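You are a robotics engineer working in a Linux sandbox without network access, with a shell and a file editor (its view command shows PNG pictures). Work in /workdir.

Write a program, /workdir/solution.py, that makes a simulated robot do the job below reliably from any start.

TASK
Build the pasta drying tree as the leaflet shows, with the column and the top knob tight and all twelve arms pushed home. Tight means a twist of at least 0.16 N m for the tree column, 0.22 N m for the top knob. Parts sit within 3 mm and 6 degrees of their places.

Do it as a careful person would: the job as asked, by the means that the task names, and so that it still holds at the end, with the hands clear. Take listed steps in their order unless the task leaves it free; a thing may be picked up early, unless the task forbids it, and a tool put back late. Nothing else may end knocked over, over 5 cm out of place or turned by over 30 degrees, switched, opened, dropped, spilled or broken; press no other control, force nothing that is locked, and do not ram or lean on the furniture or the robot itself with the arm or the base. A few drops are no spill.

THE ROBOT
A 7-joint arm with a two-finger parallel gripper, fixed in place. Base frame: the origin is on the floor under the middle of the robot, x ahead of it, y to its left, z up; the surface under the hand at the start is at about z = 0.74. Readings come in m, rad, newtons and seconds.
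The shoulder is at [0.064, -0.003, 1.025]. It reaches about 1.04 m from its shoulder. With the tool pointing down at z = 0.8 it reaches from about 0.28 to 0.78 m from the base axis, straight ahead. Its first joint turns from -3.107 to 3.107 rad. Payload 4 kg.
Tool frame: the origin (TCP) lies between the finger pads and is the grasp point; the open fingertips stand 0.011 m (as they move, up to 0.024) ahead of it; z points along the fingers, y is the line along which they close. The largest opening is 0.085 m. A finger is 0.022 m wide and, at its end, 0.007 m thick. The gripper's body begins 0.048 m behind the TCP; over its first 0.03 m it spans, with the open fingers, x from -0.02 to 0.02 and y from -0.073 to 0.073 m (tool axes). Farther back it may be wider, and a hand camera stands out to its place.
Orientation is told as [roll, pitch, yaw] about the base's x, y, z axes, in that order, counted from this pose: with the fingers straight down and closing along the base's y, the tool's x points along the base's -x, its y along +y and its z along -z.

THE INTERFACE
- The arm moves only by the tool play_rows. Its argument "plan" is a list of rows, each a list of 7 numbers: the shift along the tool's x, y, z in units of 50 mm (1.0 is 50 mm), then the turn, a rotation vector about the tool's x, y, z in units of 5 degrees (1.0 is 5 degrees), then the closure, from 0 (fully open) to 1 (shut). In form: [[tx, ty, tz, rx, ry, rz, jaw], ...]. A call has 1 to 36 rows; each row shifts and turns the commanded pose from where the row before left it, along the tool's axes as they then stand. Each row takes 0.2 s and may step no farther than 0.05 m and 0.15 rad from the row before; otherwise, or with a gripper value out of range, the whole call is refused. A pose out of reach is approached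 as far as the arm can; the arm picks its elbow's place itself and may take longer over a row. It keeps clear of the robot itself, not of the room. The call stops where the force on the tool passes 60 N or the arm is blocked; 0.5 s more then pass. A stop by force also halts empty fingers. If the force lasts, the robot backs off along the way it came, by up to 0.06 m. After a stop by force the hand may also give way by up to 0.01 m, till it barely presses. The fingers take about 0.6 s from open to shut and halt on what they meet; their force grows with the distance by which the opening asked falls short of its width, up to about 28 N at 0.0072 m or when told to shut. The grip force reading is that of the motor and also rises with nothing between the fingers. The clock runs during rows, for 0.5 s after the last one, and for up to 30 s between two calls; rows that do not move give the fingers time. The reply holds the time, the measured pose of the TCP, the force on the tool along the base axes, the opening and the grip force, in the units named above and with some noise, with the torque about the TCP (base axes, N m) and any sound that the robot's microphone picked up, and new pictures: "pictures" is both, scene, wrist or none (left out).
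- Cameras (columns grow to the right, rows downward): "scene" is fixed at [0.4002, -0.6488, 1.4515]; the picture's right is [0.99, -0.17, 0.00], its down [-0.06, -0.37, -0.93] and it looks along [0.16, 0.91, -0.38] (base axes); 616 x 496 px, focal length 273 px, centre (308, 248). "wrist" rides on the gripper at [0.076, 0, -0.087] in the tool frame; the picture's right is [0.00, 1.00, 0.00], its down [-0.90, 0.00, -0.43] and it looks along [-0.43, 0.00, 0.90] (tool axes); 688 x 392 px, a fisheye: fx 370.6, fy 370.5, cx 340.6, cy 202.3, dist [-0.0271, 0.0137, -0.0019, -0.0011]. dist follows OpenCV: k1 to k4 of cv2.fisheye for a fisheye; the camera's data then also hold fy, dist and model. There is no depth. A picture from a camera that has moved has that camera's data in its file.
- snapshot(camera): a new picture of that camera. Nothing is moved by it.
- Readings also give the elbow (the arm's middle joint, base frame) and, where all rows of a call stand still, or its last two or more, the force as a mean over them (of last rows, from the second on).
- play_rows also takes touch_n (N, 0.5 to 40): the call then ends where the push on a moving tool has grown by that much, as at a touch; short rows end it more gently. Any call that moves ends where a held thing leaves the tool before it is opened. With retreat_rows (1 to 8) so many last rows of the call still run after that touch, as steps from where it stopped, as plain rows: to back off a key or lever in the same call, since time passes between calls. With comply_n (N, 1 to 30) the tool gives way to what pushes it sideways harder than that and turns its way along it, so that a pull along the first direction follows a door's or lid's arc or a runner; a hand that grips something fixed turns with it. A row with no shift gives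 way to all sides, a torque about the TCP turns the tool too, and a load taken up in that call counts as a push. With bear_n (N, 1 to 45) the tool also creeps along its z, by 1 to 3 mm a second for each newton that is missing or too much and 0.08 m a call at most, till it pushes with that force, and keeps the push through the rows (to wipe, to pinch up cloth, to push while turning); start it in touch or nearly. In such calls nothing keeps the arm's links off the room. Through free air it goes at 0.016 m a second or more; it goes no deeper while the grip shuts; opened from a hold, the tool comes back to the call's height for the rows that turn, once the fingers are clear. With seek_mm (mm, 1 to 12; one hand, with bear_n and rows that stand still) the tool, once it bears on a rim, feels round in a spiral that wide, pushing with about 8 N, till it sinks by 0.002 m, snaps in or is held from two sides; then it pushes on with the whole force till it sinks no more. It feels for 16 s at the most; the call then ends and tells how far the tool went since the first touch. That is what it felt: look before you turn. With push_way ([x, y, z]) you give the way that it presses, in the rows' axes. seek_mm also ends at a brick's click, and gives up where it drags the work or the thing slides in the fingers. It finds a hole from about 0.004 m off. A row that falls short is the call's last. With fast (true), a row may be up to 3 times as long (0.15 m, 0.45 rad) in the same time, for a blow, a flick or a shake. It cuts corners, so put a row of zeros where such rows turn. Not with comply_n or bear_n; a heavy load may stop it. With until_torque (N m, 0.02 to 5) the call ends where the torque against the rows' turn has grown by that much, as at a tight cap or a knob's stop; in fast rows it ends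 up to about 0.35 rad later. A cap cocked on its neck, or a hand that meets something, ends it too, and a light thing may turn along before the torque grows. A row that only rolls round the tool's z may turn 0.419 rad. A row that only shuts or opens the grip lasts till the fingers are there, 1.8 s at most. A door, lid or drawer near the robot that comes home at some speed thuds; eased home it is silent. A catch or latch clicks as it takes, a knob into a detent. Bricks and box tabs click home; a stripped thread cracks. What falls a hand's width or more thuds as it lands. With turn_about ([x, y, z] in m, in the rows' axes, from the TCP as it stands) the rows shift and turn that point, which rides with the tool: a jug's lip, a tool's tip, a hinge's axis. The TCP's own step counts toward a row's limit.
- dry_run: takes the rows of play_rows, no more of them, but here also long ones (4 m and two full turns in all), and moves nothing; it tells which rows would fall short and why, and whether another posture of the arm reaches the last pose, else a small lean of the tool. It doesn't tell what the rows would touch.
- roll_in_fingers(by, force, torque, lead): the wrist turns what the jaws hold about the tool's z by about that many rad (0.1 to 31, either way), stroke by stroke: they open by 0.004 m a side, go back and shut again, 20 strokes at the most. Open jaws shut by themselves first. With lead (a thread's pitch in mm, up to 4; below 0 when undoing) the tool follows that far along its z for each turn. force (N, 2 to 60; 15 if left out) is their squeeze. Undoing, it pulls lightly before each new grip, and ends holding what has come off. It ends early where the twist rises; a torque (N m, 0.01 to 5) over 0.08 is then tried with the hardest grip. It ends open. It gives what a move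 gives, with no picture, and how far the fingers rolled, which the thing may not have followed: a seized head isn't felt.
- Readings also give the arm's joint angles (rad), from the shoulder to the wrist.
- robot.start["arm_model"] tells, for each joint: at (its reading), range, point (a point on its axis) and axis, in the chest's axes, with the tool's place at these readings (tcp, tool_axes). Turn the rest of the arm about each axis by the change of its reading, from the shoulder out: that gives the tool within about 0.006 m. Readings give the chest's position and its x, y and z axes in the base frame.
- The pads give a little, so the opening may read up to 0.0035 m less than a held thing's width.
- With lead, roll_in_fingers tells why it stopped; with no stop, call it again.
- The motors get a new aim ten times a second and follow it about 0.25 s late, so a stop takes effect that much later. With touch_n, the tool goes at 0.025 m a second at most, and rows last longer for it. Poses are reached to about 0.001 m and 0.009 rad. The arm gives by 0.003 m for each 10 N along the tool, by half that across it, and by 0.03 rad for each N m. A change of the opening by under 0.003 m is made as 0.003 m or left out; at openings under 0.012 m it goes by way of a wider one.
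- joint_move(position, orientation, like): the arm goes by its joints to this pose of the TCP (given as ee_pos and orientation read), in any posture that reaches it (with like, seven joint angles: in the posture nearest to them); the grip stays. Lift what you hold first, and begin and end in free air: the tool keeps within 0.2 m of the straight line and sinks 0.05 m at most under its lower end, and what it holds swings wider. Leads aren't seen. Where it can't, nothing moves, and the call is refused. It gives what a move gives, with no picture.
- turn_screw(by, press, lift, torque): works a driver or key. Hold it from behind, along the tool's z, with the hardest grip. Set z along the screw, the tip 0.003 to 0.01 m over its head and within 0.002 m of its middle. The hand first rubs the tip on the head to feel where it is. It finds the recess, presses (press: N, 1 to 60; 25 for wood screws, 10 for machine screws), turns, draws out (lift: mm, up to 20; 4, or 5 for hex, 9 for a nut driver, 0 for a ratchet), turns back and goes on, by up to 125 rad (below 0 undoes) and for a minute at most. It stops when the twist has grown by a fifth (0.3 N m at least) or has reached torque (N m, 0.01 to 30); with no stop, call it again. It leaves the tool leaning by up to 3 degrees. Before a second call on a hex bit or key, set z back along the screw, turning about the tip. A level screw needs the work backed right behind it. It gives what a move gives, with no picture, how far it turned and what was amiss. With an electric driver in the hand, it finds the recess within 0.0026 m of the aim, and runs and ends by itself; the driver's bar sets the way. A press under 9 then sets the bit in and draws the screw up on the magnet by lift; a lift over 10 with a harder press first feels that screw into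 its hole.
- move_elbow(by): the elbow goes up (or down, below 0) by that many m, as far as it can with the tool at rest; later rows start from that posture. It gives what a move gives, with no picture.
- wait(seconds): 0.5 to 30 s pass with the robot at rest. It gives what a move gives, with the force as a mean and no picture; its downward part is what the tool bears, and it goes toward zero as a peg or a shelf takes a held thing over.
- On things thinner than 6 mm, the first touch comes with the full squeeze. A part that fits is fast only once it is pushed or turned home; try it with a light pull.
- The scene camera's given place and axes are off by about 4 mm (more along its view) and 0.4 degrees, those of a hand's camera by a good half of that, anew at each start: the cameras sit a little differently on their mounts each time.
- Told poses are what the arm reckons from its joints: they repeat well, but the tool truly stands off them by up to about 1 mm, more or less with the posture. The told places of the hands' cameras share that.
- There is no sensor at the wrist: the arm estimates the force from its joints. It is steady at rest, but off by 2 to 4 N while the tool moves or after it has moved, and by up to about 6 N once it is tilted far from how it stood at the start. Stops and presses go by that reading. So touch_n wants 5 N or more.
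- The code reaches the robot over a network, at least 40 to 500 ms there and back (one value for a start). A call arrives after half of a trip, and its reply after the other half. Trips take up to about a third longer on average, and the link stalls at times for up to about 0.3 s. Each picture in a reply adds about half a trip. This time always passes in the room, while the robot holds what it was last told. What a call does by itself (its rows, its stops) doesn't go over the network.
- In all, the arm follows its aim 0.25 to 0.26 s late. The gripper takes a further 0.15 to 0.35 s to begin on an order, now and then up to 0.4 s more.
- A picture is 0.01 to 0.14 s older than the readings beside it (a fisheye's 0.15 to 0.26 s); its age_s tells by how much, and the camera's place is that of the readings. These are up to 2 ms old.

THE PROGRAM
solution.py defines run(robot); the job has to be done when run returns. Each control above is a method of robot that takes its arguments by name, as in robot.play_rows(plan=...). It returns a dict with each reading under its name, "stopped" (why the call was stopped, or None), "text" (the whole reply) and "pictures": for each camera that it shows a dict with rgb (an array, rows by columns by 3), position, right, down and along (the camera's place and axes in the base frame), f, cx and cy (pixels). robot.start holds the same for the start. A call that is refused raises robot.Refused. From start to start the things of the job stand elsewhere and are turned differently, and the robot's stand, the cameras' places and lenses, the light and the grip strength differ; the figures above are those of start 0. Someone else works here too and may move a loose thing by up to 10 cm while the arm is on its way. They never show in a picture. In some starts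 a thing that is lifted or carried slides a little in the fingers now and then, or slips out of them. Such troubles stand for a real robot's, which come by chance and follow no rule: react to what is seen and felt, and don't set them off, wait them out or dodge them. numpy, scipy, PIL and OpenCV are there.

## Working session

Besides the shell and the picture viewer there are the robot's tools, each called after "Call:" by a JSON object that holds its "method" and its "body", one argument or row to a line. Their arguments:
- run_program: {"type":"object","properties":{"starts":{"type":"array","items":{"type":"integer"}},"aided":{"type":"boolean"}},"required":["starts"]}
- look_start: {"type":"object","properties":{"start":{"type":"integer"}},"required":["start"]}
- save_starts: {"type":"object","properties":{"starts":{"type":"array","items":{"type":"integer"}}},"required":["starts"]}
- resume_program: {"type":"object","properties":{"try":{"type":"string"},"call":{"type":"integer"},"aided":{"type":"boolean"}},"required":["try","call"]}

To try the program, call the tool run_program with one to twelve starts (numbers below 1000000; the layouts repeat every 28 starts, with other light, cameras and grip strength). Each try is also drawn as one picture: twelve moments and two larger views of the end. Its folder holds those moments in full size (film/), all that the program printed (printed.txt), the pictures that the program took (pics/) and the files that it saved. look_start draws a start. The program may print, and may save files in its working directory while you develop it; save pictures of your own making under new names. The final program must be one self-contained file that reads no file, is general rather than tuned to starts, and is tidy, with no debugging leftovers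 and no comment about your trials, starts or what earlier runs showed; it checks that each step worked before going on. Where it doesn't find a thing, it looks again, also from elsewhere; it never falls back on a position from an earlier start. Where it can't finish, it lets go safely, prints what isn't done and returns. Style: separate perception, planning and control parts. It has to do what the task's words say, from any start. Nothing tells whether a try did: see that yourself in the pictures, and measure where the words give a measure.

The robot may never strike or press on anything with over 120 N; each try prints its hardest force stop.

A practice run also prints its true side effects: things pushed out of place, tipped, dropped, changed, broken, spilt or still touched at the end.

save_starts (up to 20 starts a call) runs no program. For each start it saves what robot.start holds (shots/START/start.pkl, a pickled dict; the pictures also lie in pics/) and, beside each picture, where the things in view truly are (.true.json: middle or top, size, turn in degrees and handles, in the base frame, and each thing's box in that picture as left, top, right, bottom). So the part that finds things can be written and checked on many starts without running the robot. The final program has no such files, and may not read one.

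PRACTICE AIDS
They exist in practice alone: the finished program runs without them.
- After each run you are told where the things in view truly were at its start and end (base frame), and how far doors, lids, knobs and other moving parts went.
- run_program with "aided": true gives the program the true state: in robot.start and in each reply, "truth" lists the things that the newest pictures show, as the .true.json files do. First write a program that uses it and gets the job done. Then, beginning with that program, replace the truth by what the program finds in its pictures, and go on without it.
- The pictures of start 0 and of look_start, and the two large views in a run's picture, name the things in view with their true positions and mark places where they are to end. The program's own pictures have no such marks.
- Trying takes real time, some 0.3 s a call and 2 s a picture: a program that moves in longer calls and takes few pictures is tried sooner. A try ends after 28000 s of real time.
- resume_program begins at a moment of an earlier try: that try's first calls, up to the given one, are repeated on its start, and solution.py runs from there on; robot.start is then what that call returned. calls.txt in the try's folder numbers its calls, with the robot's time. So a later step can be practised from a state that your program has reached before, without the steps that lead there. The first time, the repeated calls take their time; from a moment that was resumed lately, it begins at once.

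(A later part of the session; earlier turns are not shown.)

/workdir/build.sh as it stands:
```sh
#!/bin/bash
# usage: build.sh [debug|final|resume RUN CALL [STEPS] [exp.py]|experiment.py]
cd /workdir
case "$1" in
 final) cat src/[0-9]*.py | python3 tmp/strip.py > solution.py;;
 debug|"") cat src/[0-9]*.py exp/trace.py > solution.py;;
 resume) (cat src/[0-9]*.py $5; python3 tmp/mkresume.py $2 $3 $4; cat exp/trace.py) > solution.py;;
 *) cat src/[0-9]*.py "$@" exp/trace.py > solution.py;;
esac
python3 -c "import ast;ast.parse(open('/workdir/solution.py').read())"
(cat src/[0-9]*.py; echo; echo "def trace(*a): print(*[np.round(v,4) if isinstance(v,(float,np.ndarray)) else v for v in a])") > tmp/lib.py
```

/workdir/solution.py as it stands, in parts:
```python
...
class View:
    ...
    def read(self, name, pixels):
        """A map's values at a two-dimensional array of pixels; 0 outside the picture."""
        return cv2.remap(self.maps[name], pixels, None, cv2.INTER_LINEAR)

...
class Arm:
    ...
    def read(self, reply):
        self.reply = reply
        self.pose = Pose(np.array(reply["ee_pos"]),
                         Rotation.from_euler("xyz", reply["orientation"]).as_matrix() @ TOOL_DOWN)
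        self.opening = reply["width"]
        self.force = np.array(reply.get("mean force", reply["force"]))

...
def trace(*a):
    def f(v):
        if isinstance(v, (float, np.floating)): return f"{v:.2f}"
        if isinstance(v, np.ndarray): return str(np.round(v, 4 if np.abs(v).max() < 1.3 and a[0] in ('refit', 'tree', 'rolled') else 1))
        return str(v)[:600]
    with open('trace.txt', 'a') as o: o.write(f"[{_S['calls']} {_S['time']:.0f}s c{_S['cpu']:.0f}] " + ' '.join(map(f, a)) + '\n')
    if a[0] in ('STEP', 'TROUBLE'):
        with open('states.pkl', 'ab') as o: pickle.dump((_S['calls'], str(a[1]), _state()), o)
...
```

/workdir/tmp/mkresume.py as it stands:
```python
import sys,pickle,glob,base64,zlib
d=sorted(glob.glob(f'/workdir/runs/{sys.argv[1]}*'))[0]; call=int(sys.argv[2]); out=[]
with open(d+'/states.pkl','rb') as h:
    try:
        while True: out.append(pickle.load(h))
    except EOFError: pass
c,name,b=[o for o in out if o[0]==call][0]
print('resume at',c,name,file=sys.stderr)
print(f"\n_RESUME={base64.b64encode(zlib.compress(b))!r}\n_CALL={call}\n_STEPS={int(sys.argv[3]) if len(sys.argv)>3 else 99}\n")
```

```bash
cd /workdir && sed -n '/setting the knob/,$p' runs/056_start25/trace.txt | head -60; sed -n 180,216p runs/056_start25/calls.txt | cut -c1-200; ./build.sh resume 056_start25 189 3
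```

```text
[182 648s c57] STEP setting the knob on the rod
[182 648s c57] pick knob 1.60 lean 0.00 [-0.   0.  32.4]
[184 656s c58]    sighted knob 0.95 [-0.2  1.2 -1.1]
[184 656s c58] refit knob 1.00 [-0.0263  0.1964  0.    ] [0.5968 0.0229 0.7595]
[184 656s c58]    anew 1.60 56.00 lean 0.00 [-0.   0.  32.4]
[189 667s c59]    ! play_rows stopped in row 4: the held thing left the tool
[189 667s c59] TROUBLE the knob has left the fingers
[210 714s c60]    sighted tree 0.66 [ 0.4  1.  -0.3]
[210 714s c60]    sighted tree 0.86 [-0.2  1.  -0.9]
[210 714s c60] tree [-0.1178  0.3199  0.    ] [0.264  0.3729 0.74  ]
[210 714s c60]    yaw -0.18 0.40 18.24
[210 714s c60]    yaw -0.00 0.45 50.31
[210 714s c60]    yaw 0.32 0.49 79.78
[210 714s c60] stock k0.71[0.521 0.048 0.754][0.19 0.14 0.97] a1.00 a1.00 a0.99 a0.98 a0.98 a0.97 a0.96 a0.96 a0.95 a0.94 a0.94 a0.90
[210 714s c60] pick knob 1.58 lean 0.00 [-0.   0.  32.4]
[214 734s c72] refit knob 0.77 [ 0.188  -0.03    1.2446] [0.5213 0.0478 0.7555]
[214 734s c72]    anew 1.59 56.00 lean 0.00 [-0.   0.  32.4]
[220 749s c72] held knob 0.36 0.56 foot [ 0.3 -1.2  0.2] tip 0.01 36.80
[220 749s c72]    sighted rod 0.00 [0. 0. 0.]
[224 759s c73]    sighted tree 0.87 [ 0.2  0.7 -0.1]
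[224 759s c73]    sighted tree 0.96 [ 0.7  1.2 -0.6]
[224 759s c73] tree [ 0.1269 -0.7516  0.    ] [0.2641 0.3722 0.74  ]
[224 759s c73]    yaw -0.02 0.32 18.22
[224 759s c73]    yaw 0.88 0.36 51.18
[224 759s c73]    yaw -0.26 0.39 79.53
[227 767s c73] peck [0. 0. 0.] -3.78 [-1.3 -0.5 -0.7]
[230 772s c73] peck [-1.7 -0.5  0. ] -4.28 [-1.5 -0.9 -0.5]
[230 772s c73] rest 4.22 [-1.5 -0.9 -0.5]
[233 776s c73]    ! play_rows heard: thud, thud
[234 778s c73]    sighted knob 0.00 [0. 0. 0.]
[238 790s c74]    sighted tree 0.94 [-0.2  1.4 -0.7]
[238 790s c74]    sighted tree 0.84 [ 0.4  1.1 -0.4]
[238 790s c74] tree [0.2755 0.2304 0.    ] [0.2644 0.3724 0.74  ]
[238 790s c74]    sighted knob 0.00 [0. 0. 0.]
[238 790s c74]    sighted knob 0.00 [0. 0. 0.]
[238 790s c74]    yaw -0.13 0.40 18.09
[238 790s c74]    yaw -0.92 0.43 50.26
[238 790s c74]    yaw 0.55 0.53 80.08
[238 790s c74] TROUBLE the knob is not on the tree
[258 836s c75]    sighted tree 0.94 [ 0.8  1.6 -0.6]
[258 836s c75]    sighted tree 0.93 [ 0.   1.8 -1. ]
[258 836s c75] tree [-0.7335 -0.09    0.    ] [0.2637 0.3723 0.74  ]
[258 836s c75]    yaw 0.94 0.34 19.03
[258 836s c75]    yaw 0.10 0.39 50.36
[258 836s c75]    yaw 0.49 0.48 80.56
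[258 836s c75] stock a1.00 a1.00 a0.99 a0.98 a0.98 a0.98 a0.96 a0.96 a0.95 a0.91 a0.88 a0.86
[258 836s c75] TROUBLE no knob is seen where it can be picked up
[278 884s c85]    sighted tree 0.95 [-0.1  1.3 -0.6]
[278 884s c85]    sighted tree 0.96 [-0.   1.3 -0.9]
[278 884s c85] tree [0.0288 0.0396 0.    ] [0.2637 0.3723 0.74  ]
[278 884s c85]    yaw 0.24 0.39 19.27
[278 884s c85]    yaw -0.12 0.40 50.24
[278 884s c85]    yaw 0.23 0.51 80.80
[278 884s c85] stock a1.00 a1.00 a1.00 a0.98 a0.96 a0.95 a0.94 a0.92 a0.91 a0.90 a0.88 a0.87
[278 884s c85] TROUBLE no knob is seen where it can be picked up
[298 938s c99]    sighted tree 0.94 [ 0.2  1.3 -0.7]
[298 938s c99]    sighted tree 0.94 [-0.3  1.3 -1. ]
[298 938s c99] tree [-0.2115  0.2637  0.    ] [0.2635 0.3726 0.74  ]
[298 938s c99]    yaw 0.03 0.39 19.31
[298 938s c99]    yaw 0.09 0.41 50.33
180 644.0 s play_rows
181 647.0 s play_rows
182 648.2 s play_rows
183 654.9 s play_rows
184 656.0 s play_rows
185 658.1 s play_rows
186 660.6 s play_rows
187 662.7 s play_rows
188 664.8 s play_rows
189 666.7 s play_rows
190 671.9 s play_rows
191 673.0 s play_rows
192 675.4 s play_rows
193 676.5 s play_rows
194 679.0 s play_rows
195 680.1 s play_rows
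196 682.5 s play_rows
197 683.6 s play_rows
198 686.0 s play_rows
199 687.1 s play_rows
200 689.5 s play_rows
201 690.7 s play_rows
202 693.0 s play_rows
203 694.3 s play_rows
204 696.7 s play_rows
205 697.8 s play_rows
206 705.2 s play_rows
207 707.6 s move_elbow
208 708.7 s play_rows
209 712.5 s play_rows
210 713.7 s play_rows
211 729.3 s play_rows
212 730.4 s play_rows
213 732.6 s play_rows
214 733.8 s play_rows
215 735.8 s play_rows
216 738.2 s play_rowsresume at 189 the knob has left the fingers
```

Call:
{"method": "resume_program", "body": {
  "try": "056_start25",
  "call": 189
}}

```text
start 25: the program ran to its end; ended at 1057 s after 78 calls; force stops 0; side effects: none; picture: runs/057_start25/film.png
truly, at the start (base frame, m): marble base middle [0.264, 0.373, 0.759], turned 27.0 degrees; arm hub middle [0.185, 0.845, 0.754], turned 106.0 degrees; tree spacer middle [0.49, 0.091, 0.75], turned -137.0 degrees; drying arm middle [-0.005, 0.722, 0.746], turned 20.0 degrees; drying arm middle [0.152, 0.718, 0.762], turned 45.0 degrees; drying arm middle [0.383, 0.656, 0.746], turned -135.0 degrees; drying arm middle [0.116, 0.585, 0.746], turned 147.0 degrees; arm hub middle [0.045, 0.504, 0.754], turned -154.0 degrees; tree spacer middle [0.388, 0.177, 0.75], turned -21.0 degrees; drying arm middle [0.44, 0.595, 0.746], turned 33.0 degrees; drying arm middle [0.53, 0.491, 0.746], turned -47.0 degrees; drying arm middle [0.51, 0.343, 0.746], turned 32.0 degrees; drying arm middle [0.608, 0.367, 0.76], turned -134.0 degrees; arm hub middle [-0.018, 0.563, 0.754], turned -131.0 degrees; tree spacer middle [0.348, 0.131, 0.75], turned 84.0 degrees; drying arm middle [0.633, 0.245, 0.762], turned 44.0 degrees
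truly, at the end (base frame, m): marble base middle [0.264, 0.373, 0.759], turned 26.0 degrees; arm hub middle [0.265, 0.373, 0.994], turned 73.0 degrees; tree spacer middle [0.264, 0.373, 1.018], turned -99.0 degrees; drying arm middle [-0.005, 0.722, 0.746], turned 20.0 degrees; drying arm middle [0.152, 0.718, 0.762], turned 45.0 degrees; drying arm middle [0.383, 0.656, 0.746], turned -135.0 degrees; drying arm middle [0.116, 0.585, 0.746], turned 147.0 degrees; arm hub middle [0.265, 0.373, 0.898], turned -78.0 degrees; drying arm middle [0.44, 0.595, 0.746], turned 33.0 degrees; drying arm middle [0.53, 0.491, 0.746], turned -47.0 degrees; drying arm middle [0.51, 0.343, 0.746], turned 32.0 degrees; drying arm middle [0.608, 0.367, 0.76], turned -134.0 degrees; arm hub middle [0.264, 0.373, 0.946], turned 43.0 degrees; drying arm middle [0.633, 0.245, 0.762], turned 44.0 degrees; drying arm middle [0.51, 0.153, 0.746], turned -58.0 degrees; drying arm middle [0.501, 0.012, 0.746], turned 139.0 degrees
Trouble while setting the knob on the rod: no knob is seen where it can be picked up.
The tree is built.
```

```bash
cd /workdir && cat runs/057_start25/trace.txt | cut -c1-260
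```

```text
[189 0s c0] STEP setting the knob on the rod
[189 0s c0] TROUBLE no knob is seen where it can be picked up
[210 715s c2]    sighted tree 0.68 [ 0.4  0.8 -0.2]
[210 715s c2]    sighted tree 0.85 [ 0.2  1.2 -0.9]
[210 715s c2] tree [0.2179 0.172  0.    ] [0.2643 0.3728 0.74  ]
[210 715s c2]    yaw -0.15 0.43 18.27
[210 715s c2]    yaw -0.25 0.43 50.06
[210 715s c2]    yaw 0.22 0.49 79.68
[210 715s c2] stock k0.86[0.521 0.047 0.757][0.49 0.87 0.03] a1.00 a1.00 a0.98 a0.97 a0.97 a0.97 a0.97 a0.95 a0.93 a0.93 a0.89
[210 715s c2] pick knob 1.17 lean 0.80 [11.   0.  31.1]
[215 740s c13]    rests 0 [95.7 71.5 69.7 78.  95.3 95.7 94.7 69.9 63.6 57.7 58.4 49.3 51.9 57.  49.9 54.4 58.3 53. ]
[215 740s c13] refit knob 0.96 [-0.1837 -0.5894 -0.3848] [0.5207 0.0467 0.7562]
[215 740s c13]    anew 1.05 56.00 lean 1.10 [13.7  0.  28.8]
[223 761s c14] held knob 0.69 0.85 foot [-0.4  0.8 -0.3] tip 0.17 33.90
[223 761s c14]    sighted rod 0.71 [ 1.   1.9 -3. ]
[225 765s c14] peck [ 0. -0.  0.] -0.83 [-3.6  0.  -0.3]
[228 770s c14] peck [-1.3  1.3  0. ] -8.66 [-0.9 -0.1  1.3]
[228 770s c14] rest -0.16 [-0.9 -0.1  1.3]
[232 776s c14]    sighted knob 0.99 [ 0.5  1.6 -0.2]
[232 776s c14]    sighted tree 0.95 [ 0.1  1.6 -0.8]
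[232 776s c14] STEP screwing the knob tight
[236 847s c15] rolled 12.01 False [0.2633 0.3734 1.0656]
[237 911s c15] rolled 12.01 False [0.2636 0.3733 1.0634]
[239 965s c15] rolled 12.01 False [0.2632 0.374  1.0608]
[240 992s c15]    ! roll_in_fingers stopped: the twist at the wrist rose to the torque asked for
[240 992s c15] rolled 2.08 True [0.2631 0.3738 1.0612]
[247 1009s c15] tighten 0.47 stopped in row 14: the torque grew by the amount asked; the commanded pose is now the measured one [0.09, -0.13, -0.13] [-1.   0.4 -1.6]
[251 1020s c15] tighten 0.56 stopped in row 15: the torque grew by the amount asked; the commanded pose is now the measured one [0.0, -0.03, -0.06] [-1.4  1.1 -1.6]
[255 1027s c15] tighten 0.01 stopped in row 2: the torque grew by the amount asked; the commanded pose is now the measured one [0.13, -0.46, -0.19] [-3.1  0.5 -2.2]
[259 1033s c15] tighten 0.01 stopped in row 2: the torque grew by the amount asked; the commanded pose is now the measured one [0.19, 0.01, -0.26] [-0.7  1.1 -1. ]
[265 1049s c16]    sighted tree 0.90 [-0.6  1.4 -0.9]
[265 1049s c16]    sighted tree 0.77 [ 0.9  1.2 -0.5]
[265 1049s c16] tree [0.5407 0.6087 0.    ] [0.2645 0.3727 0.74  ]
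[265 1049s c16]    yaw -7.10 0.42 11.17
[265 1049s c16]    yaw -7.08 0.44 42.98
[265 1049s c16]    yaw -6.73 0.54 72.94
[265 1049s c16] STEP making room at the arms
```

View /workdir/runs/057_start25/film.png

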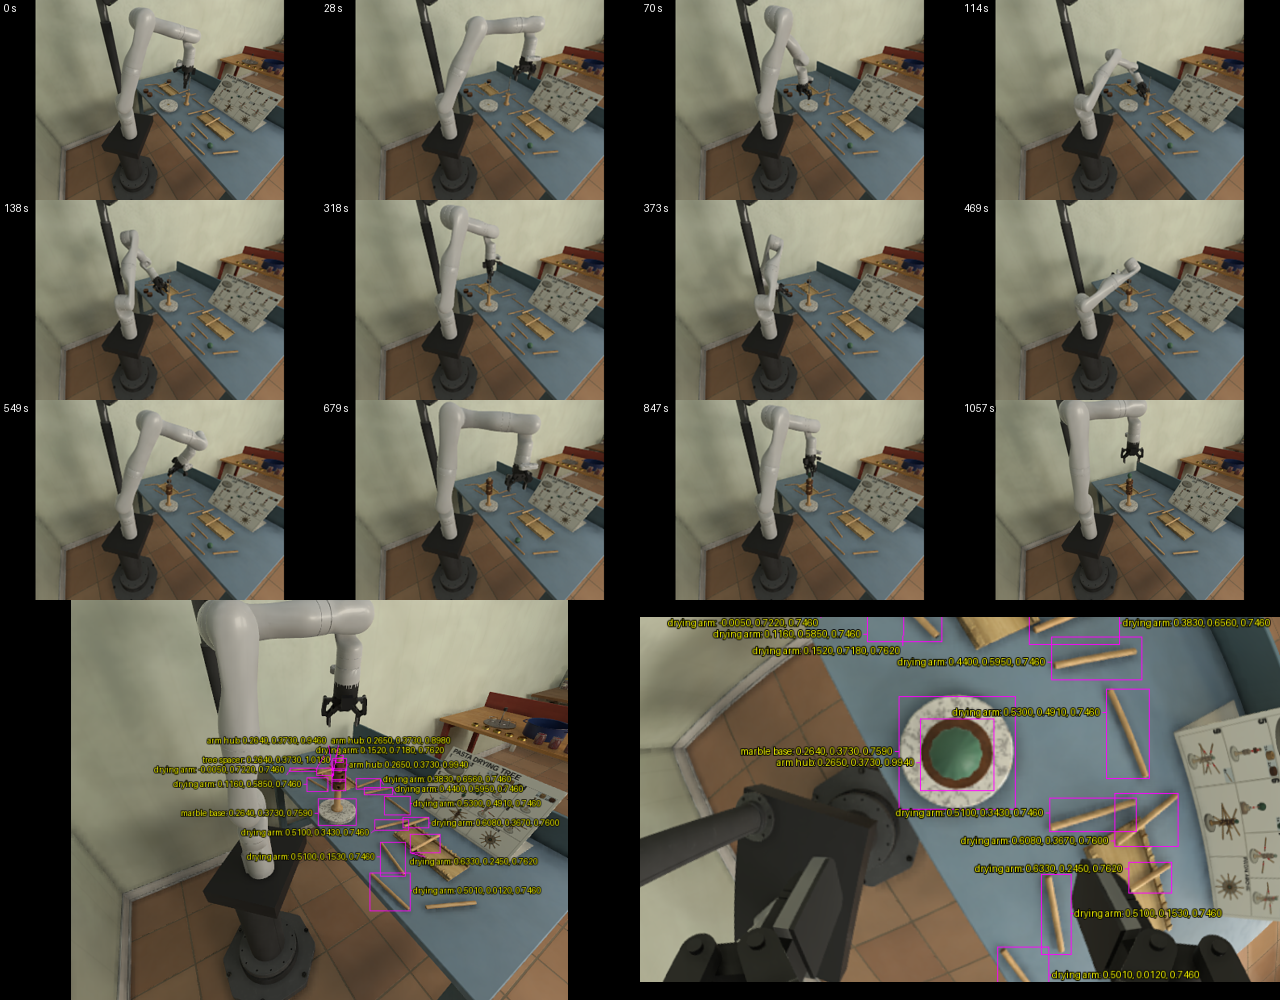

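```bash
cd /workdir && cat > tmp/strip.py <<'E'
"""Removes the trace(...) statements from the program on stdin."""
import ast, sys
src = sys.stdin.read()
drop = set()
for node in ast.walk(ast.parse(src)):
    if isinstance(node, ast.Expr) and isinstance(node.value, ast.Call) and getattr(node.value.func, "id", "") == "trace":
        drop |= set(range(node.lineno, node.end_lineno + 1))
out = "".join(l for i, l in enumerate(src.splitlines(True), 1) if i not in drop).rstrip() + "\n"
assert "trace" not in out
ast.parse(out)
sys.stdout.write(out)
E
cat > tmp/lint.py <<'E'
import ast,re,collections,sys
src=open('/workdir/solution.py').read(); t=ast.parse(src)
for i,l in enumerate(src.splitlines(),1):
    if len(l)>120: print('long',i,len(l),l.strip()[:90])
    if l!=l.rstrip(): print('trail',i)
uses=collections.Counter()
for n in ast.walk(t):
    if isinstance(n,ast.Name) and isinstance(n.ctx,ast.Load): uses[n.id]+=1
    if isinstance(n,ast.Attribute) and isinstance(n.ctx,ast.Load): uses[n.attr]+=1
for n in ast.walk(t):
    if isinstance(n,(ast.FunctionDef,ast.ClassDef)) and not uses[n.name] and not n.name.startswith('__') and n.name!='run': print('unused def',n.name)
    if isinstance(n,ast.Attribute) and isinstance(n.ctx,ast.Store) and not uses[n.attr]: print('unused attr',n.attr)
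    if isinstance(n,(ast.Module,ast.ClassDef)):
        for s in n.body:
            if isinstance(s,(ast.Assign,ast.AnnAssign)):
                for x in ast.walk(s):
                    if isinstance(x,ast.Name) and isinstance(x.ctx,ast.Store) and not uses[x.id]: print('unused const',x.id)
    if isinstance(n,(ast.Import,ast.ImportFrom)):
        for a in n.names:
            if not uses[(a.asname or a.name)]: print('unused import',a.name)
    if isinstance(n,ast.FunctionDef):
        st={x.id for x in ast.walk(n) if isinstance(x,ast.Name) and isinstance(x.ctx,ast.Store)}|{a.arg for a in n.args.args}
        ld={x.id for x in ast.walk(n) if isinstance(x,ast.Name) and isinstance(x.ctx,ast.Load)}
        for v in st-ld-{'_','self'}: print('unused local',n.name,v)
import builtins
defined={x.id for x in ast.walk(t) if isinstance(x,ast.Name) and isinstance(x.ctx,ast.Store)}|{x.name for x in ast.walk(t) if isinstance(x,(ast.FunctionDef,ast.ClassDef,ast.ExceptHandler)) and x.name}|{a.arg for x in ast.walk(t) if isinstance(x,ast.arguments) for a in x.args+x.kwonlyargs+[y for y in (x.vararg,x.kwarg) if y]}|{(a.asname or a.name) for x in ast.walk(t) if isinstance(x,(ast.Import,ast.ImportFrom)) for a in x.names}|set(dir(builtins))
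for x in ast.walk(t):
    if isinstance(x,ast.Name) and x.id not in defined: print('undefined',x.id,x.lineno)
print(len(src.splitlines()),'lines')
E
./build.sh final && python3 tmp/lint.py; grep -n "^$" -A2 solution.py | head -0; grep -n -B3 -A1 "^# =====" solution.py | head -80
```

```text
long 552 121 """The share of the outline that lies on edges: in all, and between bounds along the axis 
long 558 121 return hits.mean(), [hits[stretch == i].mean() for i, least in enumerate(least_points) if 
long 611 121 row[:, self.slots[i]] = np.c_[slope, np.cross(edges.points - self.parts[i].middle, slope)]
long 612 125 row[:, self.slots[-1]] = -np.c_[slope @ eye.R, np.cross(edges.points - eye.p, slope) @ eye
long 717 123 """A held part as the view shows it, however it has slipped; small changes along the line 
long 769 121 fits = [fitted(guess, anywhere(0.003) if guess.plumb else floating(guess, (0.005, 0.005, 0
long 994 131 score = top.ring_mean(layer, 0.006, 0.9 * kind.radius) - top.ring_mean(layer, kind.radius 
long 2386 122 enough = 0.75 * inside if arm.held.kind is KNOB else min(0.009, inside / 2)     # a knob h
long 2468 122 stop = arm.play([frame @ spin(-angle) @ hold for angle in np.arange(0.04, stroke, 0.04)], 
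2758 lines
17-from scipy import ndimage
18-from scipy.spatial.transform import Rotation
19-
20:# ======================================================================================
21-# Dimensions
22:# ======================================================================================
23-
--
93-    """The part in the hand cannot be fitted as it is held."""
94-
95-
96:# ======================================================================================
97-# Geometry
98:# ======================================================================================
99-
--
347-    return float(np.sqrt(0.0575 ** 2 - (opening / 2 - 0.0057) ** 2)) - 0.033
348-
349-
350:# ======================================================================================
351-# Perception: pictures and colours
352:# ======================================================================================
353-
--
455-        return self.read("usable", self.project(np.reshape(pts, (1, -1, 3))))[0] > 0.99
456-
457-
458:# ======================================================================================
459-# Perception: fitting the outlines of parts
460:# ======================================================================================
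461-
--
823-    return np.average(turns, weights=weights.sum(0)), np.average(rises, weights=weights.sum(1))
824-
825-
826:# ======================================================================================
827-# Perception: finding things on the table
828:# ======================================================================================
829-
--
1152-        return self.grounds() + self.uprights(*without)
1153-
1154-
1155:# ======================================================================================
1156-# Planning: kinematics, clearances, paths
1157:# ======================================================================================
1158-
--
1386-        return kept
1387-
1388-
1389:# ======================================================================================
1390-# Planning: grasps
1391:# ======================================================================================
1392-
--
1782-    return [a * first + b * second for a, b in cells[:count]]
1783-
1784-
1785:# ======================================================================================
1786-# Control: rows for the arm and the fingers
1787:# ======================================================================================
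1788-
--
1942-        return self.reply["pictures"]["wrist"]
1943-
1944-
1945:# ======================================================================================
1946-# Control: looking
1947:# ======================================================================================
1948-
--
2221-        scene.mounted = scene.built(COLUMN, HUB, SPACER, KNOB) + [arm for arm in arms if arm]
2222-
2223-
2224:# ======================================================================================
2225-# Control: handling the parts
2226:# ======================================================================================
2227-
--
```

```bash
cd /workdir && ls -lt exp | head -30; ls runs | tr '\n' ' '; for f in $(ls -t exp/*.py | grep -v trace | head -4); do echo "=== $f"; cat $f | head -60; done
```

```text
total 116
-rw-r--r-- 1 agent agent 1897 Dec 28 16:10 x_mast3.py
-rw-r--r-- 1 agent agent 1899 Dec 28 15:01 x_mast2.py
-rw-r--r-- 1 agent agent 1861 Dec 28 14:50 x_mast.py
-rw-r--r-- 1 agent agent 3588 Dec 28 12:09 trace.py
-rw-r--r-- 1 agent agent 3628 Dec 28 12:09 x_corner.py
-rw-r--r-- 1 agent agent 1803 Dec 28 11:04 x_drop.py
-rw-r--r-- 1 agent agent 2226 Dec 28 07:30 calib.py
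-rw-r--r-- 1 agent agent 2003 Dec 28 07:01 e20.py
-rw-r--r-- 1 agent agent 1440 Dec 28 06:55 e19.py
-rw-r--r-- 1 agent agent 1186 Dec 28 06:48 e18.py
-rw-r--r-- 1 agent agent 1254 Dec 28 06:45 e17.py
-rw-r--r-- 1 agent agent 1415 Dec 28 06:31 e16.py
-rw-r--r-- 1 agent agent 1003 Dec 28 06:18 e15.py
-rw-r--r-- 1 agent agent  990 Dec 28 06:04 e14.py
-rw-r--r-- 1 agent agent 1107 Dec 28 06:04 common.py
-rw-r--r-- 1 agent agent 2039 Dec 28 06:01 e13.py
-rw-r--r-- 1 agent agent  307 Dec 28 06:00 e12.py
-rw-r--r-- 1 agent agent  420 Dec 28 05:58 e11.py
-rw-r--r-- 1 agent agent 1695 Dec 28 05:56 e10.py
-rw-r--r-- 1 agent agent 2337 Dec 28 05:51 e9.py
-rw-r--r-- 1 agent agent  842 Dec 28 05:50 e8.py
-rw-r--r-- 1 agent agent  849 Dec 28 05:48 e7.py
-rw-r--r-- 1 agent agent  930 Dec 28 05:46 e6.py
-rw-r--r-- 1 agent agent  759 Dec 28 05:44 e5.py
-rw-r--r-- 1 agent agent  717 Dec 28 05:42 e4.py
-rw-r--r-- 1 agent agent 1178 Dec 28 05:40 e3.py
-rw-r--r-- 1 agent agent  735 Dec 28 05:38 e2.py
-rw-r--r-- 1 agent agent 1030 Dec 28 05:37 e1.py
-rw-r--r-- 1 agent agent  894 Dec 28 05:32 survey.py
002_start1 003_start0 004_start0 005_start0 006_start0 007_start0 008_start0 009_start0 010_start0 011_start0 011_start1 011_start2 011_start3 011_start4 011_start5 011_start6 012_start0 013_start0 014_start0 015_start0 016_start0 017_start0 018_start0 019_start0 020_start0 021_start0 022_start0 023_start0 024_start0 025_start0 026_start0 027_start0 028_start0 029_start0 030_start0 031_start0 032_start0 033_start0 034_start0 035_start0 036_start0 037_start0 038_start10 038_start11 038_start12 038_start13 038_start7 038_start8 038_start9 039_start0 039_start1 039_start2 039_start3 039_start4 039_start5 039_start6 040_start0 041_start0 041_start1 041_start2 041_start3 042_start4 042_start5 043_start3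 043_start5 044_start31 044_start33 045_start6 045_start8 046_start10 046_start8 047_start14 047_start15 048_start16 048_start17 049_start16 050_start16 051_start16 051_start17 052_start16 053_start18 053_start19 054_start20 054_start21 055_start22 055_start23 056_start24 056_start25 057_start25 === exp/x_mast3.py

def run(robot):
    job = Job(robot); arm, kin, scene = job.arm, job.arm.kin, job.scene
    a = Pose(np.array([-0.3648, 0.5958, 0.8132]), np.array([[-0.8634517694489415, -0.22758513721714163, -0.4501733523359045], [-0.24922440901265414, 0.9683770054049671, -0.011539902737945425], [0.43856383319624626, 0.10223003825081348, -0.8928666101335921]])); b = Pose(np.array([-0.1279, 0.3391, 1.1208]), np.array([[0.9551535389699041, 0.2960735440550049, 0.004708875022375234], [0.2960839696413848, -0.9551604350483259, -0.0016811423769959929], [0.003999989333341866, 0.002999971500070024, -0.9999875000500412]]))
    obstacles = [Wall(0.78 * UP, UP), Part(COLUMN, upright((-0.03, 0.63, 0.74))), Wall(np.array([-0.5, 0, 0]), np.array([1.0, 0, 0]))]
    def psi():
        W = arm.pose.p - kin.hand * arm.pose.axis; u = unit(W - kin.shoulder); up = unit(UP - u * u[2]); e = np.array(arm.reply["elbow"]) - kin.shoulder
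        return float(np.degrees(np.arctan2(e @ np.cross(u, up), e @ up)))
    def state(tag, stop=None):
        q = arm.posture()
        trace(tag, stop, arm.reply["time"], "wb", float(np.degrees(q[0])), "psi", psi(), "plan", float(np.degrees(kin.swing(q))), "E", np.round(arm.reply["elbow"], 3).tolist(), np.round(arm.reply["joint angles"], 2).tolist())
    arm.move(Pose(at_height(arm.pose.p, 1.1), arm.pose.R))
    for n, slow in ((40, 1), (1, 1), (40, 2), (40, 3), (4, 1), (40, 1)):
        arm.travel(a, obstacles, 0.026); arm.call("move_elbow", by=0.3); arm.settle(); state(f"start {n} {slow}")
        poses = arm.paced(RoadMap(kin, arm.posture(), kin.inverse(b), arm.spheres(), obstacles).legs(), b)
        poses = [one.towards(other, (i + 1) / slow) for one, other in itertools.pairwise([arm.aim] + poses) for i in range(slow)]
        for i in range(0, len(poses), n * slow):
            stop = arm.play(poses[i:i + n * slow]); state(f"  row {i}", stop)
        arm.settle()
=== exp/x_mast2.py
def run(robot):
    job = Job(robot); arm, kin, scene = job.arm, job.arm.kin, job.scene
    job.eyes.survey()
    trace("STEP", "surveyed")
    def psi():
        W = arm.pose.p - kin.hand * arm.pose.axis; u = unit(W - kin.shoulder); up = unit(UP - u * u[2]); e = np.array(arm.reply["elbow"]) - kin.shoulder
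        return float(np.degrees(np.arctan2(e @ np.cross(u, up), e @ up)))
    def pose(b, rng, z, lean=0.0, side=np.pi, roll=0.0):
        b = np.radians(b)
        return Pose(at_height(kin.shoulder + rng * heading(b), z), tool_axes(b + side, lean) @ about(2, side + roll))
    def state(tag, stop=None):
        q = arm.posture()
        trace(tag, stop, "wb", float(np.degrees(q[0])), "psi", psi(), "plan", float(np.degrees(kin.swing(q))), "ez", arm.reply["elbow"][2], np.round(arm.reply["joint angles"], 2).tolist())
    try:
        arm.travel(pose(80, 0.45, 1.1), scene.obstacles())
        for b in range(85, 131, 5):
            goal = pose(b, 0.45, 1.1)
            stop = arm.play(arm.line(arm.aim, goal, 0.03) + [goal]); arm.settle(); state(f"high {b}", stop)
            if stop:
                arm.call("move_elbow", by=-0.02); arm.settle(); state("  lowered")
    except Trouble as e:
        trace("TROUBLE", e)
    rng = np.random.default_rng(1); done = 0
    while done < 90:
        goal = pose(rng.uniform(80, 145), rng.uniform(0.3, 0.7), rng.choice([0.83, 0.9, 1.0, 1.1, 1.16]), rng.choice([0, 0.3, 0.8, 1.3]), rng.uniform(-np.pi, np.pi), rng.uniform(-np.pi, np.pi))
        if not job.planner.best_viewpoints(stack([goal]), np.zeros(1), arm.spheres(), arm.posture()) or kin.inverse(goal)[0] < 1.4:
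            continue
        done += 1
        try:
            arm.travel(goal, scene.obstacles()); state(f"went {done}")
        except Trouble as e:
            q = kin.inverse(goal)
            state(f"FAILED {done} goal {q.round(2).tolist()} {kin.swing(q):.2f}", e)
=== exp/x_mast.py
def run(robot):
    import pickle
    arm = Arm(robot); kin = arm.kin; log = []
    print(robot.start["arm_model"])
    def note(tag, stop):
        r = arm.reply
        log.append((tag, arm.pose.p, arm.pose.R, r["joint angles"], r["elbow"], stop, r["text"]))
        pickle.dump(log, open("mast.pkl", "wb"))
    def pose(b, rng, z, lean=0.0, side=np.pi, roll=0.0):
        b = np.radians(b)
        return Pose(at_height(kin.shoulder + rng * heading(b), z), tool_axes(b + side, lean) @ about(2, side + roll))
    def go(tag, *a, up=False, **k):
        goal = pose(*a, **k)
        stop = arm.play(arm.line(arm.aim, goal, 0.03) + [goal]); arm.settle()
        short = "out of reach" in arm.reply["text"]
        note((tag, a, k), stop or short)
        if up:
            arm.call("move_elbow", by=0.3); arm.settle(); note((tag + " up", a, k), None)
        return stop or short
    def arc(tag, first, last, rng, z, **k):
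        done = []
        for b in range(first, last + 1, 5):
            if rng * np.cos(np.radians(b)) + 0.064 < -0.41 or go(tag, b, rng, z, **k): break
            done.append(b)
        for b in done[::-2] + [first]:
            go(tag + " back", b, rng, z, up=True, **k)
    go("in", 75, 0.45, 1.0); go("in", 85, 0.45, 0.83, up=True)
    arc("r45", 85, 160, 0.45, 0.83)
    arc("r35", 85, 160, 0.36, 0.83)
    arc("r52", 85, 160, 0.52, 0.83)
    go("in", 100, 0.5, 0.83); go("in", 118, 0.5, 0.83)
    arc("r62", 118, 160, 0.62, 0.83)
    arc("r72", 118, 160, 0.72, 0.83)
    go("in", 118, 0.5, 0.83); go("in", 100, 0.5, 0.83); go("in", 90, 0.5, 0.83)
    arc("lean in", 90, 160, 0.52, 0.83, lean=0.6)
    go("in", 90, 0.48, 0.83)
    arc("lean right", 90, 160, 0.48, 0.83, lean=0.7, side=-np.pi / 2)
    go("in", 85, 0.45, 0.83); go("in", 85, 0.45, 1.1)
    arc("high", 85, 160, 0.45, 1.1)
    arc("high near", 85, 160, 0.36, 1.1)
=== exp/x_corner.py


def _truth(self, label, point, name, r=0.2):
    t = self.arm.robot.r.snapshot(camera='scene').get('truth', []) + [x for b in _S.get('recent', [])[-9:] for x in b]; _S['calls'] += 1
    trace("TRUTH", label, sorted({(tuple(x['centre']), x['yaw'], x.get('tilt')) for x in t if name in x['name'] and level_distance(np.array(x['centre']), point) < r}))

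def _corner(self, off, veer):
    h, arm, pl, sc = self.hands, self.arm, self.planner, self.scene
    L = sc.leaflet; n = unit(at_height(L.pose.R[:, 0], 0)); side = L.pose.R[:, 1]
    foot = at_height(L.pose.world((0, 0, -LEAFLET_HEIGHT / 2)), TABLE_Z + ARM.radius + SET_DOWN_GAP)
    spot = foot - 0.065 * n + off * side
    places = [Target(holding(0.08 * UP, spot, axes_along(s * side)), 0.06 * UP) for s in (1, -1)]
    h.fetch(ARM, places)
    fp = pl.free_places; pl.free_places = lambda kind, near: places
    h.put_aside(); del pl.free_places
    part = sc.loose[-1]
    part = self.eyes.refit(part, self.eyes.look_across(part))
    sp = ShovePlanner(pl, part); gap = (foot - part.middle) @ n - 0.009
    sp.pushes = lambda: [Push(part.middle - 0.006 * n, n, gap * n)]; sp.passable = lambda p: True
    push, (above, start, touch, end) = sp.plan()
    arm.grip(0); h.go(above)
    for pose in (start, touch, end): arm.push(pose, step=0.002, touch_n=7)
    arm.move(arm.pose.shifted(-0.004 * n)); arm.move(arm.aim.shifted(0.05 * UP))
    self.eyes.take_stock(self.eyes.sweep())
    _truth(self, 'cornered', foot, 'drying', 0.25)
    worth = ShovePlanner.worth
    if veer: ShovePlanner.worth = lambda s, p: worth(s, p) + 1.0 * (np.linalg.norm(p.aside) > 0.001)
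    for _ in range(4):
        c = [a for a in sc.of_kind(ARM) if pl.cornered(a)]
        trace('cornered', [a.middle.round(3) for a in c])
        if not c: break
        h.shove(min(c, key=lambda a: level_distance(a.middle, foot)))
        _truth(self, 'after', foot, 'drying', 0.35)
    ShovePlanner.worth = worth
    def dist(a): return abs((a.middle - foot) @ n) + 0.1 * level_distance(a.middle, foot)
    a = min(sc.of_kind(ARM), key=dist)
    for p in sc.of_kind(ARM):
        if p is not a: sc.misses += [p.middle] * 6
    h.fetch(ARM, pl.free_places(ARM, sc.base.middle)); self.eyes.look(); self.eyes.check_held()
    sc.misses.clear()

def _lay(self, kind):
    h, arm, pl, sc = self.hands, self.arm, self.planner, self.scene
    spots = pl.free_places(kind, sc.of_kind(kind)[0].middle)[:4]
    places = [Target(lying(kind, at_height(t.pose.p, TABLE_Z + 0.002), y).pose, 0.06 * UP) for t in spots for y in np.arange(8) * np.pi / 4]
    pl.PLACE_ROLLS = (0,)
    h.fetch(kind, places)
    frame = h.bring(places); del pl.PLACE_ROLLS
    arm.move(frame @ arm.held.grasp, step=0.005)
    h.let_go(kind)
    self.eyes.take_stock(self.eyes.sweep())
    _truth(self, 'laid', frame.p, kind.name)
    strays = [p for p in sc.of_kind(kind) if not p.standing]
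    if strays:
        for p in sc.of_kind(kind):
            if p is not strays[0]: sc.misses += [p.middle] * 6
        h.fetch(kind, [Target(upright(sc.on_axis(stack_height(1))), 0.12 * UP, kind is HUB)])
        self.eyes.look(); self.eyes.check_held()
        h.put_aside()
        sc.misses.clear()
```

```bash
cd /workdir && tail -n +60 exp/x_corner.py; cat exp/x_drop.py; for r in 044_start31 044_start33 045_start6 045_start8 046_start10 046_start8; do echo "== $r"; grep -E "STEP|TROUBLE|TRUTH|held (hub|spacer|column|knob)" runs/$r/trace.txt | cut -c1-220 | head -40; done
```

```text
        sc.misses.clear()
        _truth(self, 'stood', arm.pose.p, kind.name)

def _steps(self):
    yield "survey", self.eyes.survey
    yield "corner", functools.partial(_corner, self, 0.03, False)
    yield "corner veer", functools.partial(_corner, self, 0.0, True)
    for kind in (SPACER, HUB):
        yield "lay " + kind.name, functools.partial(_lay, self, kind)
Job.steps = _steps
Job.ATTEMPTS = 2
Job.work = lambda self: [self.persist(*s) for s in self.left]


def _drop(self, kind, height, tip):
    h, arm, pl = self.hands, self.arm, self.planner
    places = pl.free_places(kind, self.scene.of_kind(kind)[0].middle)
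    h.fetch(kind, places)
    frame = h.bring(places)
    tool = (frame @ arm.held.grasp).shifted(height * UP + 0.03 * UP)
    arm.move(tool)
    part = arm.load()
    sign = 1 if tool.turned(part.middle, 0.3 * tool.R[:, 1]).axis[2] < tool.turned(part.middle, -0.3 * tool.R[:, 1]).axis[2] else -1
    arm.move(tool.turned(part.pose.advanced(kind.profile[-1][0] / 2).p, sign * tip * tool.R[:, 1]))
    trace("DROP", kind.name, arm.load().middle, arm.load().pose.axis)
    arm.held = None
    arm.grip(MAX_OPENING)
    arm.call("wait", seconds=3)
    arm.move(arm.aim.shifted(0.1 * UP))
    self.eyes.take_stock(self.eyes.sweep())

def _again(self, kind):
    h, pl = self.hands, self.planner
    strays = [p for p in self.scene.of_kind(kind) if not p.plumb]
    if strays:
        others = [p for p in self.scene.of_kind(kind) if p is not strays[0]]
        for p in others: self.scene.misses += [p.middle] * 3
        h.fetch(kind, pl.free_places(kind, strays[0].middle))
        self.eyes.look(); self.eyes.check_held()
        h.put_aside()
        self.scene.misses.clear()

def _steps(self):
    yield "survey", self.eyes.survey
    yield "free", self.free_arms
    for kind, height, tip in ((HUB, 0.03, 1.3), (SPACER, 0.03, 1.3), (KNOB, 0.1, 0.3), (COLUMN, 0.03, 0.5)):
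        yield "drop " + kind.name, functools.partial(_drop, self, kind, height, tip)
    for kind in (HUB, SPACER, KNOB, COLUMN):
        yield "again " + kind.name, functools.partial(_again, self, kind)
    yield "last", lambda: self.eyes.take_stock(self.eyes.sweep())
Job.steps = _steps
Job.ATTEMPTS = 2
Job.work = lambda self: [self.persist(*s) for s in self.left]
== 044_start31
[0 0s c0] STEP looking over the table
[28 66s c15] STEP setting the column on its stud
[36 103s c36] held column 0.58 0.89 foot [-0.5 -0.4 -2. ] tip 0.21 29.90
[48 118s c36] STEP screwing the column tight
[73 345s c37] STEP fitting the bottom hub
[84 373s c43] held hub 0.85 0.88 foot [-0.2 -0.2 -0.2] tip 0.34 55.90
[97 408s c44] STEP fitting the bottom spacer
[108 432s c45] held spacer 0.85 0.86 foot [-0.3 -0.5 -0.2] tip -0.07 27.10
[115 446s c45] STEP fitting the middle hub
[130 478s c46] held hub 0.51 1.00 foot [-0.7  0.8 -0.5] tip -0.06 56.40
[143 509s c47] STEP fitting the middle spacer
[152 531s c49] held spacer 0.64 1.00 foot [-0.6  0.3 -0.4] tip 0.01 27.10
[159 544s c49] STEP fitting the top hub
[167 564s c50] held hub 0.51 0.49 foot [-0.2  0.2 -0.2] tip -0.11 57.30
[174 576s c50] STEP fitting the top spacer
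[182 593s c51] held spacer 0.45 1.00 foot [-0.8  0.7 -0.6] tip -0.10 27.60
[189 603s c51] STEP staggering the hubs
[193 612s c51] STEP setting the knob on the rod
[201 632s c52] held knob 0.60 0.90 foot [-1.3  1.  -0.1] tip -0.12 34.00
[212 649s c53] STEP screwing the knob tight
[240 895s c53] STEP making room at the arms
[240 895s c53] STEP fitting arm 1 of the bottom hub
[261 932s c58] STEP fitting arm 2 of the bottom hub
[286 976s c61] STEP fitting arm 3 of the bottom hub
[313 1021s c64] STEP fitting arm 4 of the bottom hub
[338 1072s c67] STEP fitting arm 1 of the middle hub
[358 1105s c69] STEP fitting arm 2 of the middle hub
[379 1147s c71] STEP fitting arm 3 of the middle hub
[398 1179s c73] STEP fitting arm 4 of the middle hub
[417 1215s c75] STEP fitting arm 1 of the top hub
[437 1252s c77] STEP fitting arm 2 of the top hub
[458 1294s c80] STEP fitting arm 3 of the top hub
[482 1346s c82] STEP fitting arm 4 of the top hub
[505 1392s c84] STEP checking that all arms are home
== 044_start33
[0 0s c0] STEP looking over the table
[31 72s c15] STEP setting the column on its stud
[39 103s c30] held column 0.43 0.80 foot [-1.1  1.2 -0.7] tip 0.23 30.80
[45 112s c30] STEP screwing the column tight
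[69 347s c31] STEP fitting the bottom hub
[80 383s c37] held hub 0.40 1.00 foot [-0.7 -0.1  0.7] tip 0.69 56.80
[91 404s c37] STEP fitting the bottom spacer
[101 422s c38] held spacer 0.54 1.00 foot [-0.7 -0.4 -0.5] tip -0.04 27.60
[111 440s c38] STEP fitting the middle hub
[122 469s c40] held hub 0.71 1.00 foot [0.  1.  0.1] tip -0.06 56.00
[135 501s c41] STEP fitting the middle spacer
[144 521s c41] held spacer 0.13 0.58 foot [-1.   1.1 -0.6] tip -0.06 27.20
[151 534s c41] STEP fitting the top hub
[160 554s c42] held hub 0.37 0.61 foot [-0.7  0.7 -0.5] tip -0.34 56.40
[167 565s c42] STEP fitting the top spacer
[176 586s c43] held spacer 0.36 0.72 foot [-0.9  1.2 -0.6] tip 0.13 28.00
[183 597s c44] STEP staggering the hubs
[187 604s c44] STEP setting the knob on the rod
[195 622s c45] held knob 0.72 0.77 foot [0.3 0.6 0.3] tip -0.14 34.00
[206 641s c45] STEP screwing the knob tight
[234 890s c46] STEP making room at the arms
[353 1132s c83] STEP fitting arm 1 of the bottom hub
[372 1172s c94] STEP fitting arm 2 of the bottom hub
[393 1212s c95] STEP fitting arm 3 of the bottom hub
[417 1260s c98] STEP fitting arm 4 of the bottom hub
[437 1300s c101] STEP fitting arm 1 of the middle hub
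[457 1339s c104] STEP fitting arm 2 of the middle hub
[476 1372s c105] STEP fitting arm 3 of the middle hub
[498 1414s c107] STEP fitting arm 4 of the middle hub
[518 1454s c109] STEP fitting arm 1 of the top hub
[538 1496s c112] STEP fitting arm 2 of the top hub
[548 1518s c113] TROUBLE the fingers closed to 0 mm and not on the arm
[593 1606s c122] STEP fitting arm 3 of the top hub
[624 1668s c128] STEP fitting arm 4 of the top hub
[673 1784s c140] TROUBLE the arm is no longer where it was seen
[716 1870s c148] STEP checking that all arms are home
== 045_start6
[0 0s c0] STEP survey
[30 88s c26] STEP corner
== 045_start8
[0 0s c0] STEP survey
[34 83s c23] STEP corner
== 046_start10
[0 0s c0] STEP survey
[31 71s c17] STEP corner
[78 176s c33] TRUTH cornered [((0.522, -0.19, 0.762), 3.0, 6), ((0.544, -0.414, 0.746), -177.0, 0), ((0.681, -0.214, 0.746), 83.0, 45)]
[119 274s c57] TRUTH after [((0.522, -0.19, 0.762), 3.0, 6), ((0.544, -0.414, 0.746), -177.0, 0), ((0.692, -0.172, 0.746), 83.0, 75)]
[159 367s c84] TRUTH after [((0.522, -0.19, 0.762), 3.0, 6), ((0.544, -0.414, 0.746), -177.0, 0), ((0.704, -0.123, 0.746), 82.0, 105)]
[168 403s c105] STEP corner veer
[206 474s c107] TRUTH cornered [((0.522, -0.19, 0.762), 3.0, 7), ((0.532, -0.362, 0.762), 3.0, 7), ((0.544, -0.414, 0.746), -177.0, 0), ((0.681, -0.244, 0.746), -92.0, 75), ((0.704, -0.123, 0.746), 82.0, 105)]
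[242 560s c128] TRUTH after [((0.522, -0.19, 0.762), 3.0, 7), ((0.544, -0.414, 0.746), -177.0, 0), ((0.68, -0.229, 0.746), -93.0, 75), ((0.704, -0.123, 0.746), 82.0, 105)]
[281 654s c152] TRUTH after [((0.522, -0.19, 0.762), 3.0, 7), ((0.544, -0.414, 0.746), -177.0, 0), ((0.676, -0.255, 0.746), -90.0, 75), ((0.704, -0.123, 0.746), 82.0, 105)]
[317 743s c177] TRUTH after [((0.522, -0.19, 0.762), 3.0, 7), ((0.544, -0.414, 0.746), -177.0, 0), ((0.676, -0.244, 0.746), -91.0, 75), ((0.704, -0.123, 0.746), 82.0, 105)]
[354 830s c195] TRUTH after [((0.522, -0.19, 0.762), 3.0, 7), ((0.544, -0.414, 0.746), -177.0, 0), ((0.676, -0.229, 0.746), -92.0, 75), ((0.704, -0.123, 0.746), 82.0, 105)]
[369 871s c212] TROUBLE the fingers closed to 0 mm and not on the arm
[407 948s c224] TROUBLE the arm lies where it can neither be picked up nor pushed away
[407 948s c224] STEP lay spacer
[439 1011s c225] TRUTH laid [((0.273, -0.096, 0.75), -149.0, 0), ((0.409, -0.093, 0.754), 0.0, 90)]
[448 1041s c241] held spacer 0.89 1.00 foot [-0.2  0.  -0.2] tip -0.21 27.50
[448 1041s c241] TROUBLE the spacer cannot be brought to its place as it is held
[448 1041s c241] TROUBLE the spacer cannot be brought to its place as it is held
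[448 1041s c241] STEP lay hub
[448 1041s c241] TROUBLE the spacer cannot be brought to its place as it is held
[448 1041s c241] TROUBLE the spacer cannot be brought to its place as it is held
== 046_start8
[0 0s c0] STEP survey
[33 77s c19] STEP corner
[79 188s c39] TRUTH cornered [((0.503, -0.419, 0.762), -4.0, 6), ((0.506, -0.376, 0.762), -4.0, 9), ((0.675, -0.39, 0.746), 99.0, 45)]
[117 292s c67] TRUTH after [((0.503, -0.419, 0.762), -4.0, 6), ((0.506, -0.376, 0.762), -4.0, 9), ((0.65, -0.23, 0.746), 99.0, 45)]
[126 329s c88] STEP corner veer
[163 401s c90] TRUTH cornered [((0.503, -0.419, 0.762), -4.0, 6), ((0.506, -0.376, 0.762), -4.0, 9), ((0.682, -0.421, 0.746), 99.0, 15)]
[199 492s c114] TRUTH after [((0.503, -0.419, 0.762), -4.0, 6), ((0.506, -0.376, 0.762), -4.0, 9), ((0.677, -0.404, 0.746), 98.0, 15)]
[236 585s c135] TRUTH after [((0.503, -0.419, 0.762), -4.0, 6), ((0.506, -0.376, 0.762), -4.0, 9), ((0.672, -0.383, 0.746), 96.0, 15)]
[273 687s c161] TRUTH after [((0.503, -0.419, 0.762), -4.0, 6), ((0.506, -0.376, 0.762), -4.0, 10), ((0.672, -0.401, 0.746), 97.0, 15)]
[309 783s c187] TRUTH after [((0.503, -0.419, 0.762), -4.0, 6), ((0.506, -0.376, 0.762), -4.0, 10), ((0.669, -0.385, 0.746), 96.0, 15)]
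[319 815s c201] STEP lay spacer
[354 877s c203] TRUTH laid [((0.71, -0.065, 0.754), 1.0, 90)]
[363 906s c215] held spacer 0.72 0.82 foot [-1.  -0.1  2.7] tip 0.46 27.20
[370 920s c216] TRUTH stood [((0.502, 0.535, 0.816), 109.0, 0), ((0.503, 0.534, 0.75), 106.0, 0), ((0.503, 0.534, 0.752), 107.0, 1), ((0.503, 0.535, 0.787), 109.0, 0), ((0.504, 0.534, 0.75), 107.0, 1)]
[370 920s c216] STEP lay hub
[405 983s c217] TRUTH laid [((0.351, 0.538, 0.768), 45.0, 90)]
[416 1023s c234] held hub 0.63 1.00 foot [0.4 0.1 0.3] tip 0.71 56.00
[425 1045s c235] TRUTH stood [((0.284, -0.662, 0.754), -150.0, 0), ((0.284, -0.662, 0.756), -150.0, 0), ((0.284, -0.661, 0.754), -151.0, 0), ((0.284, -0.661, 0.788), -150.0, 1), ((0.286, -0.662, 0.816), -150.0, 0), ((0.2
```

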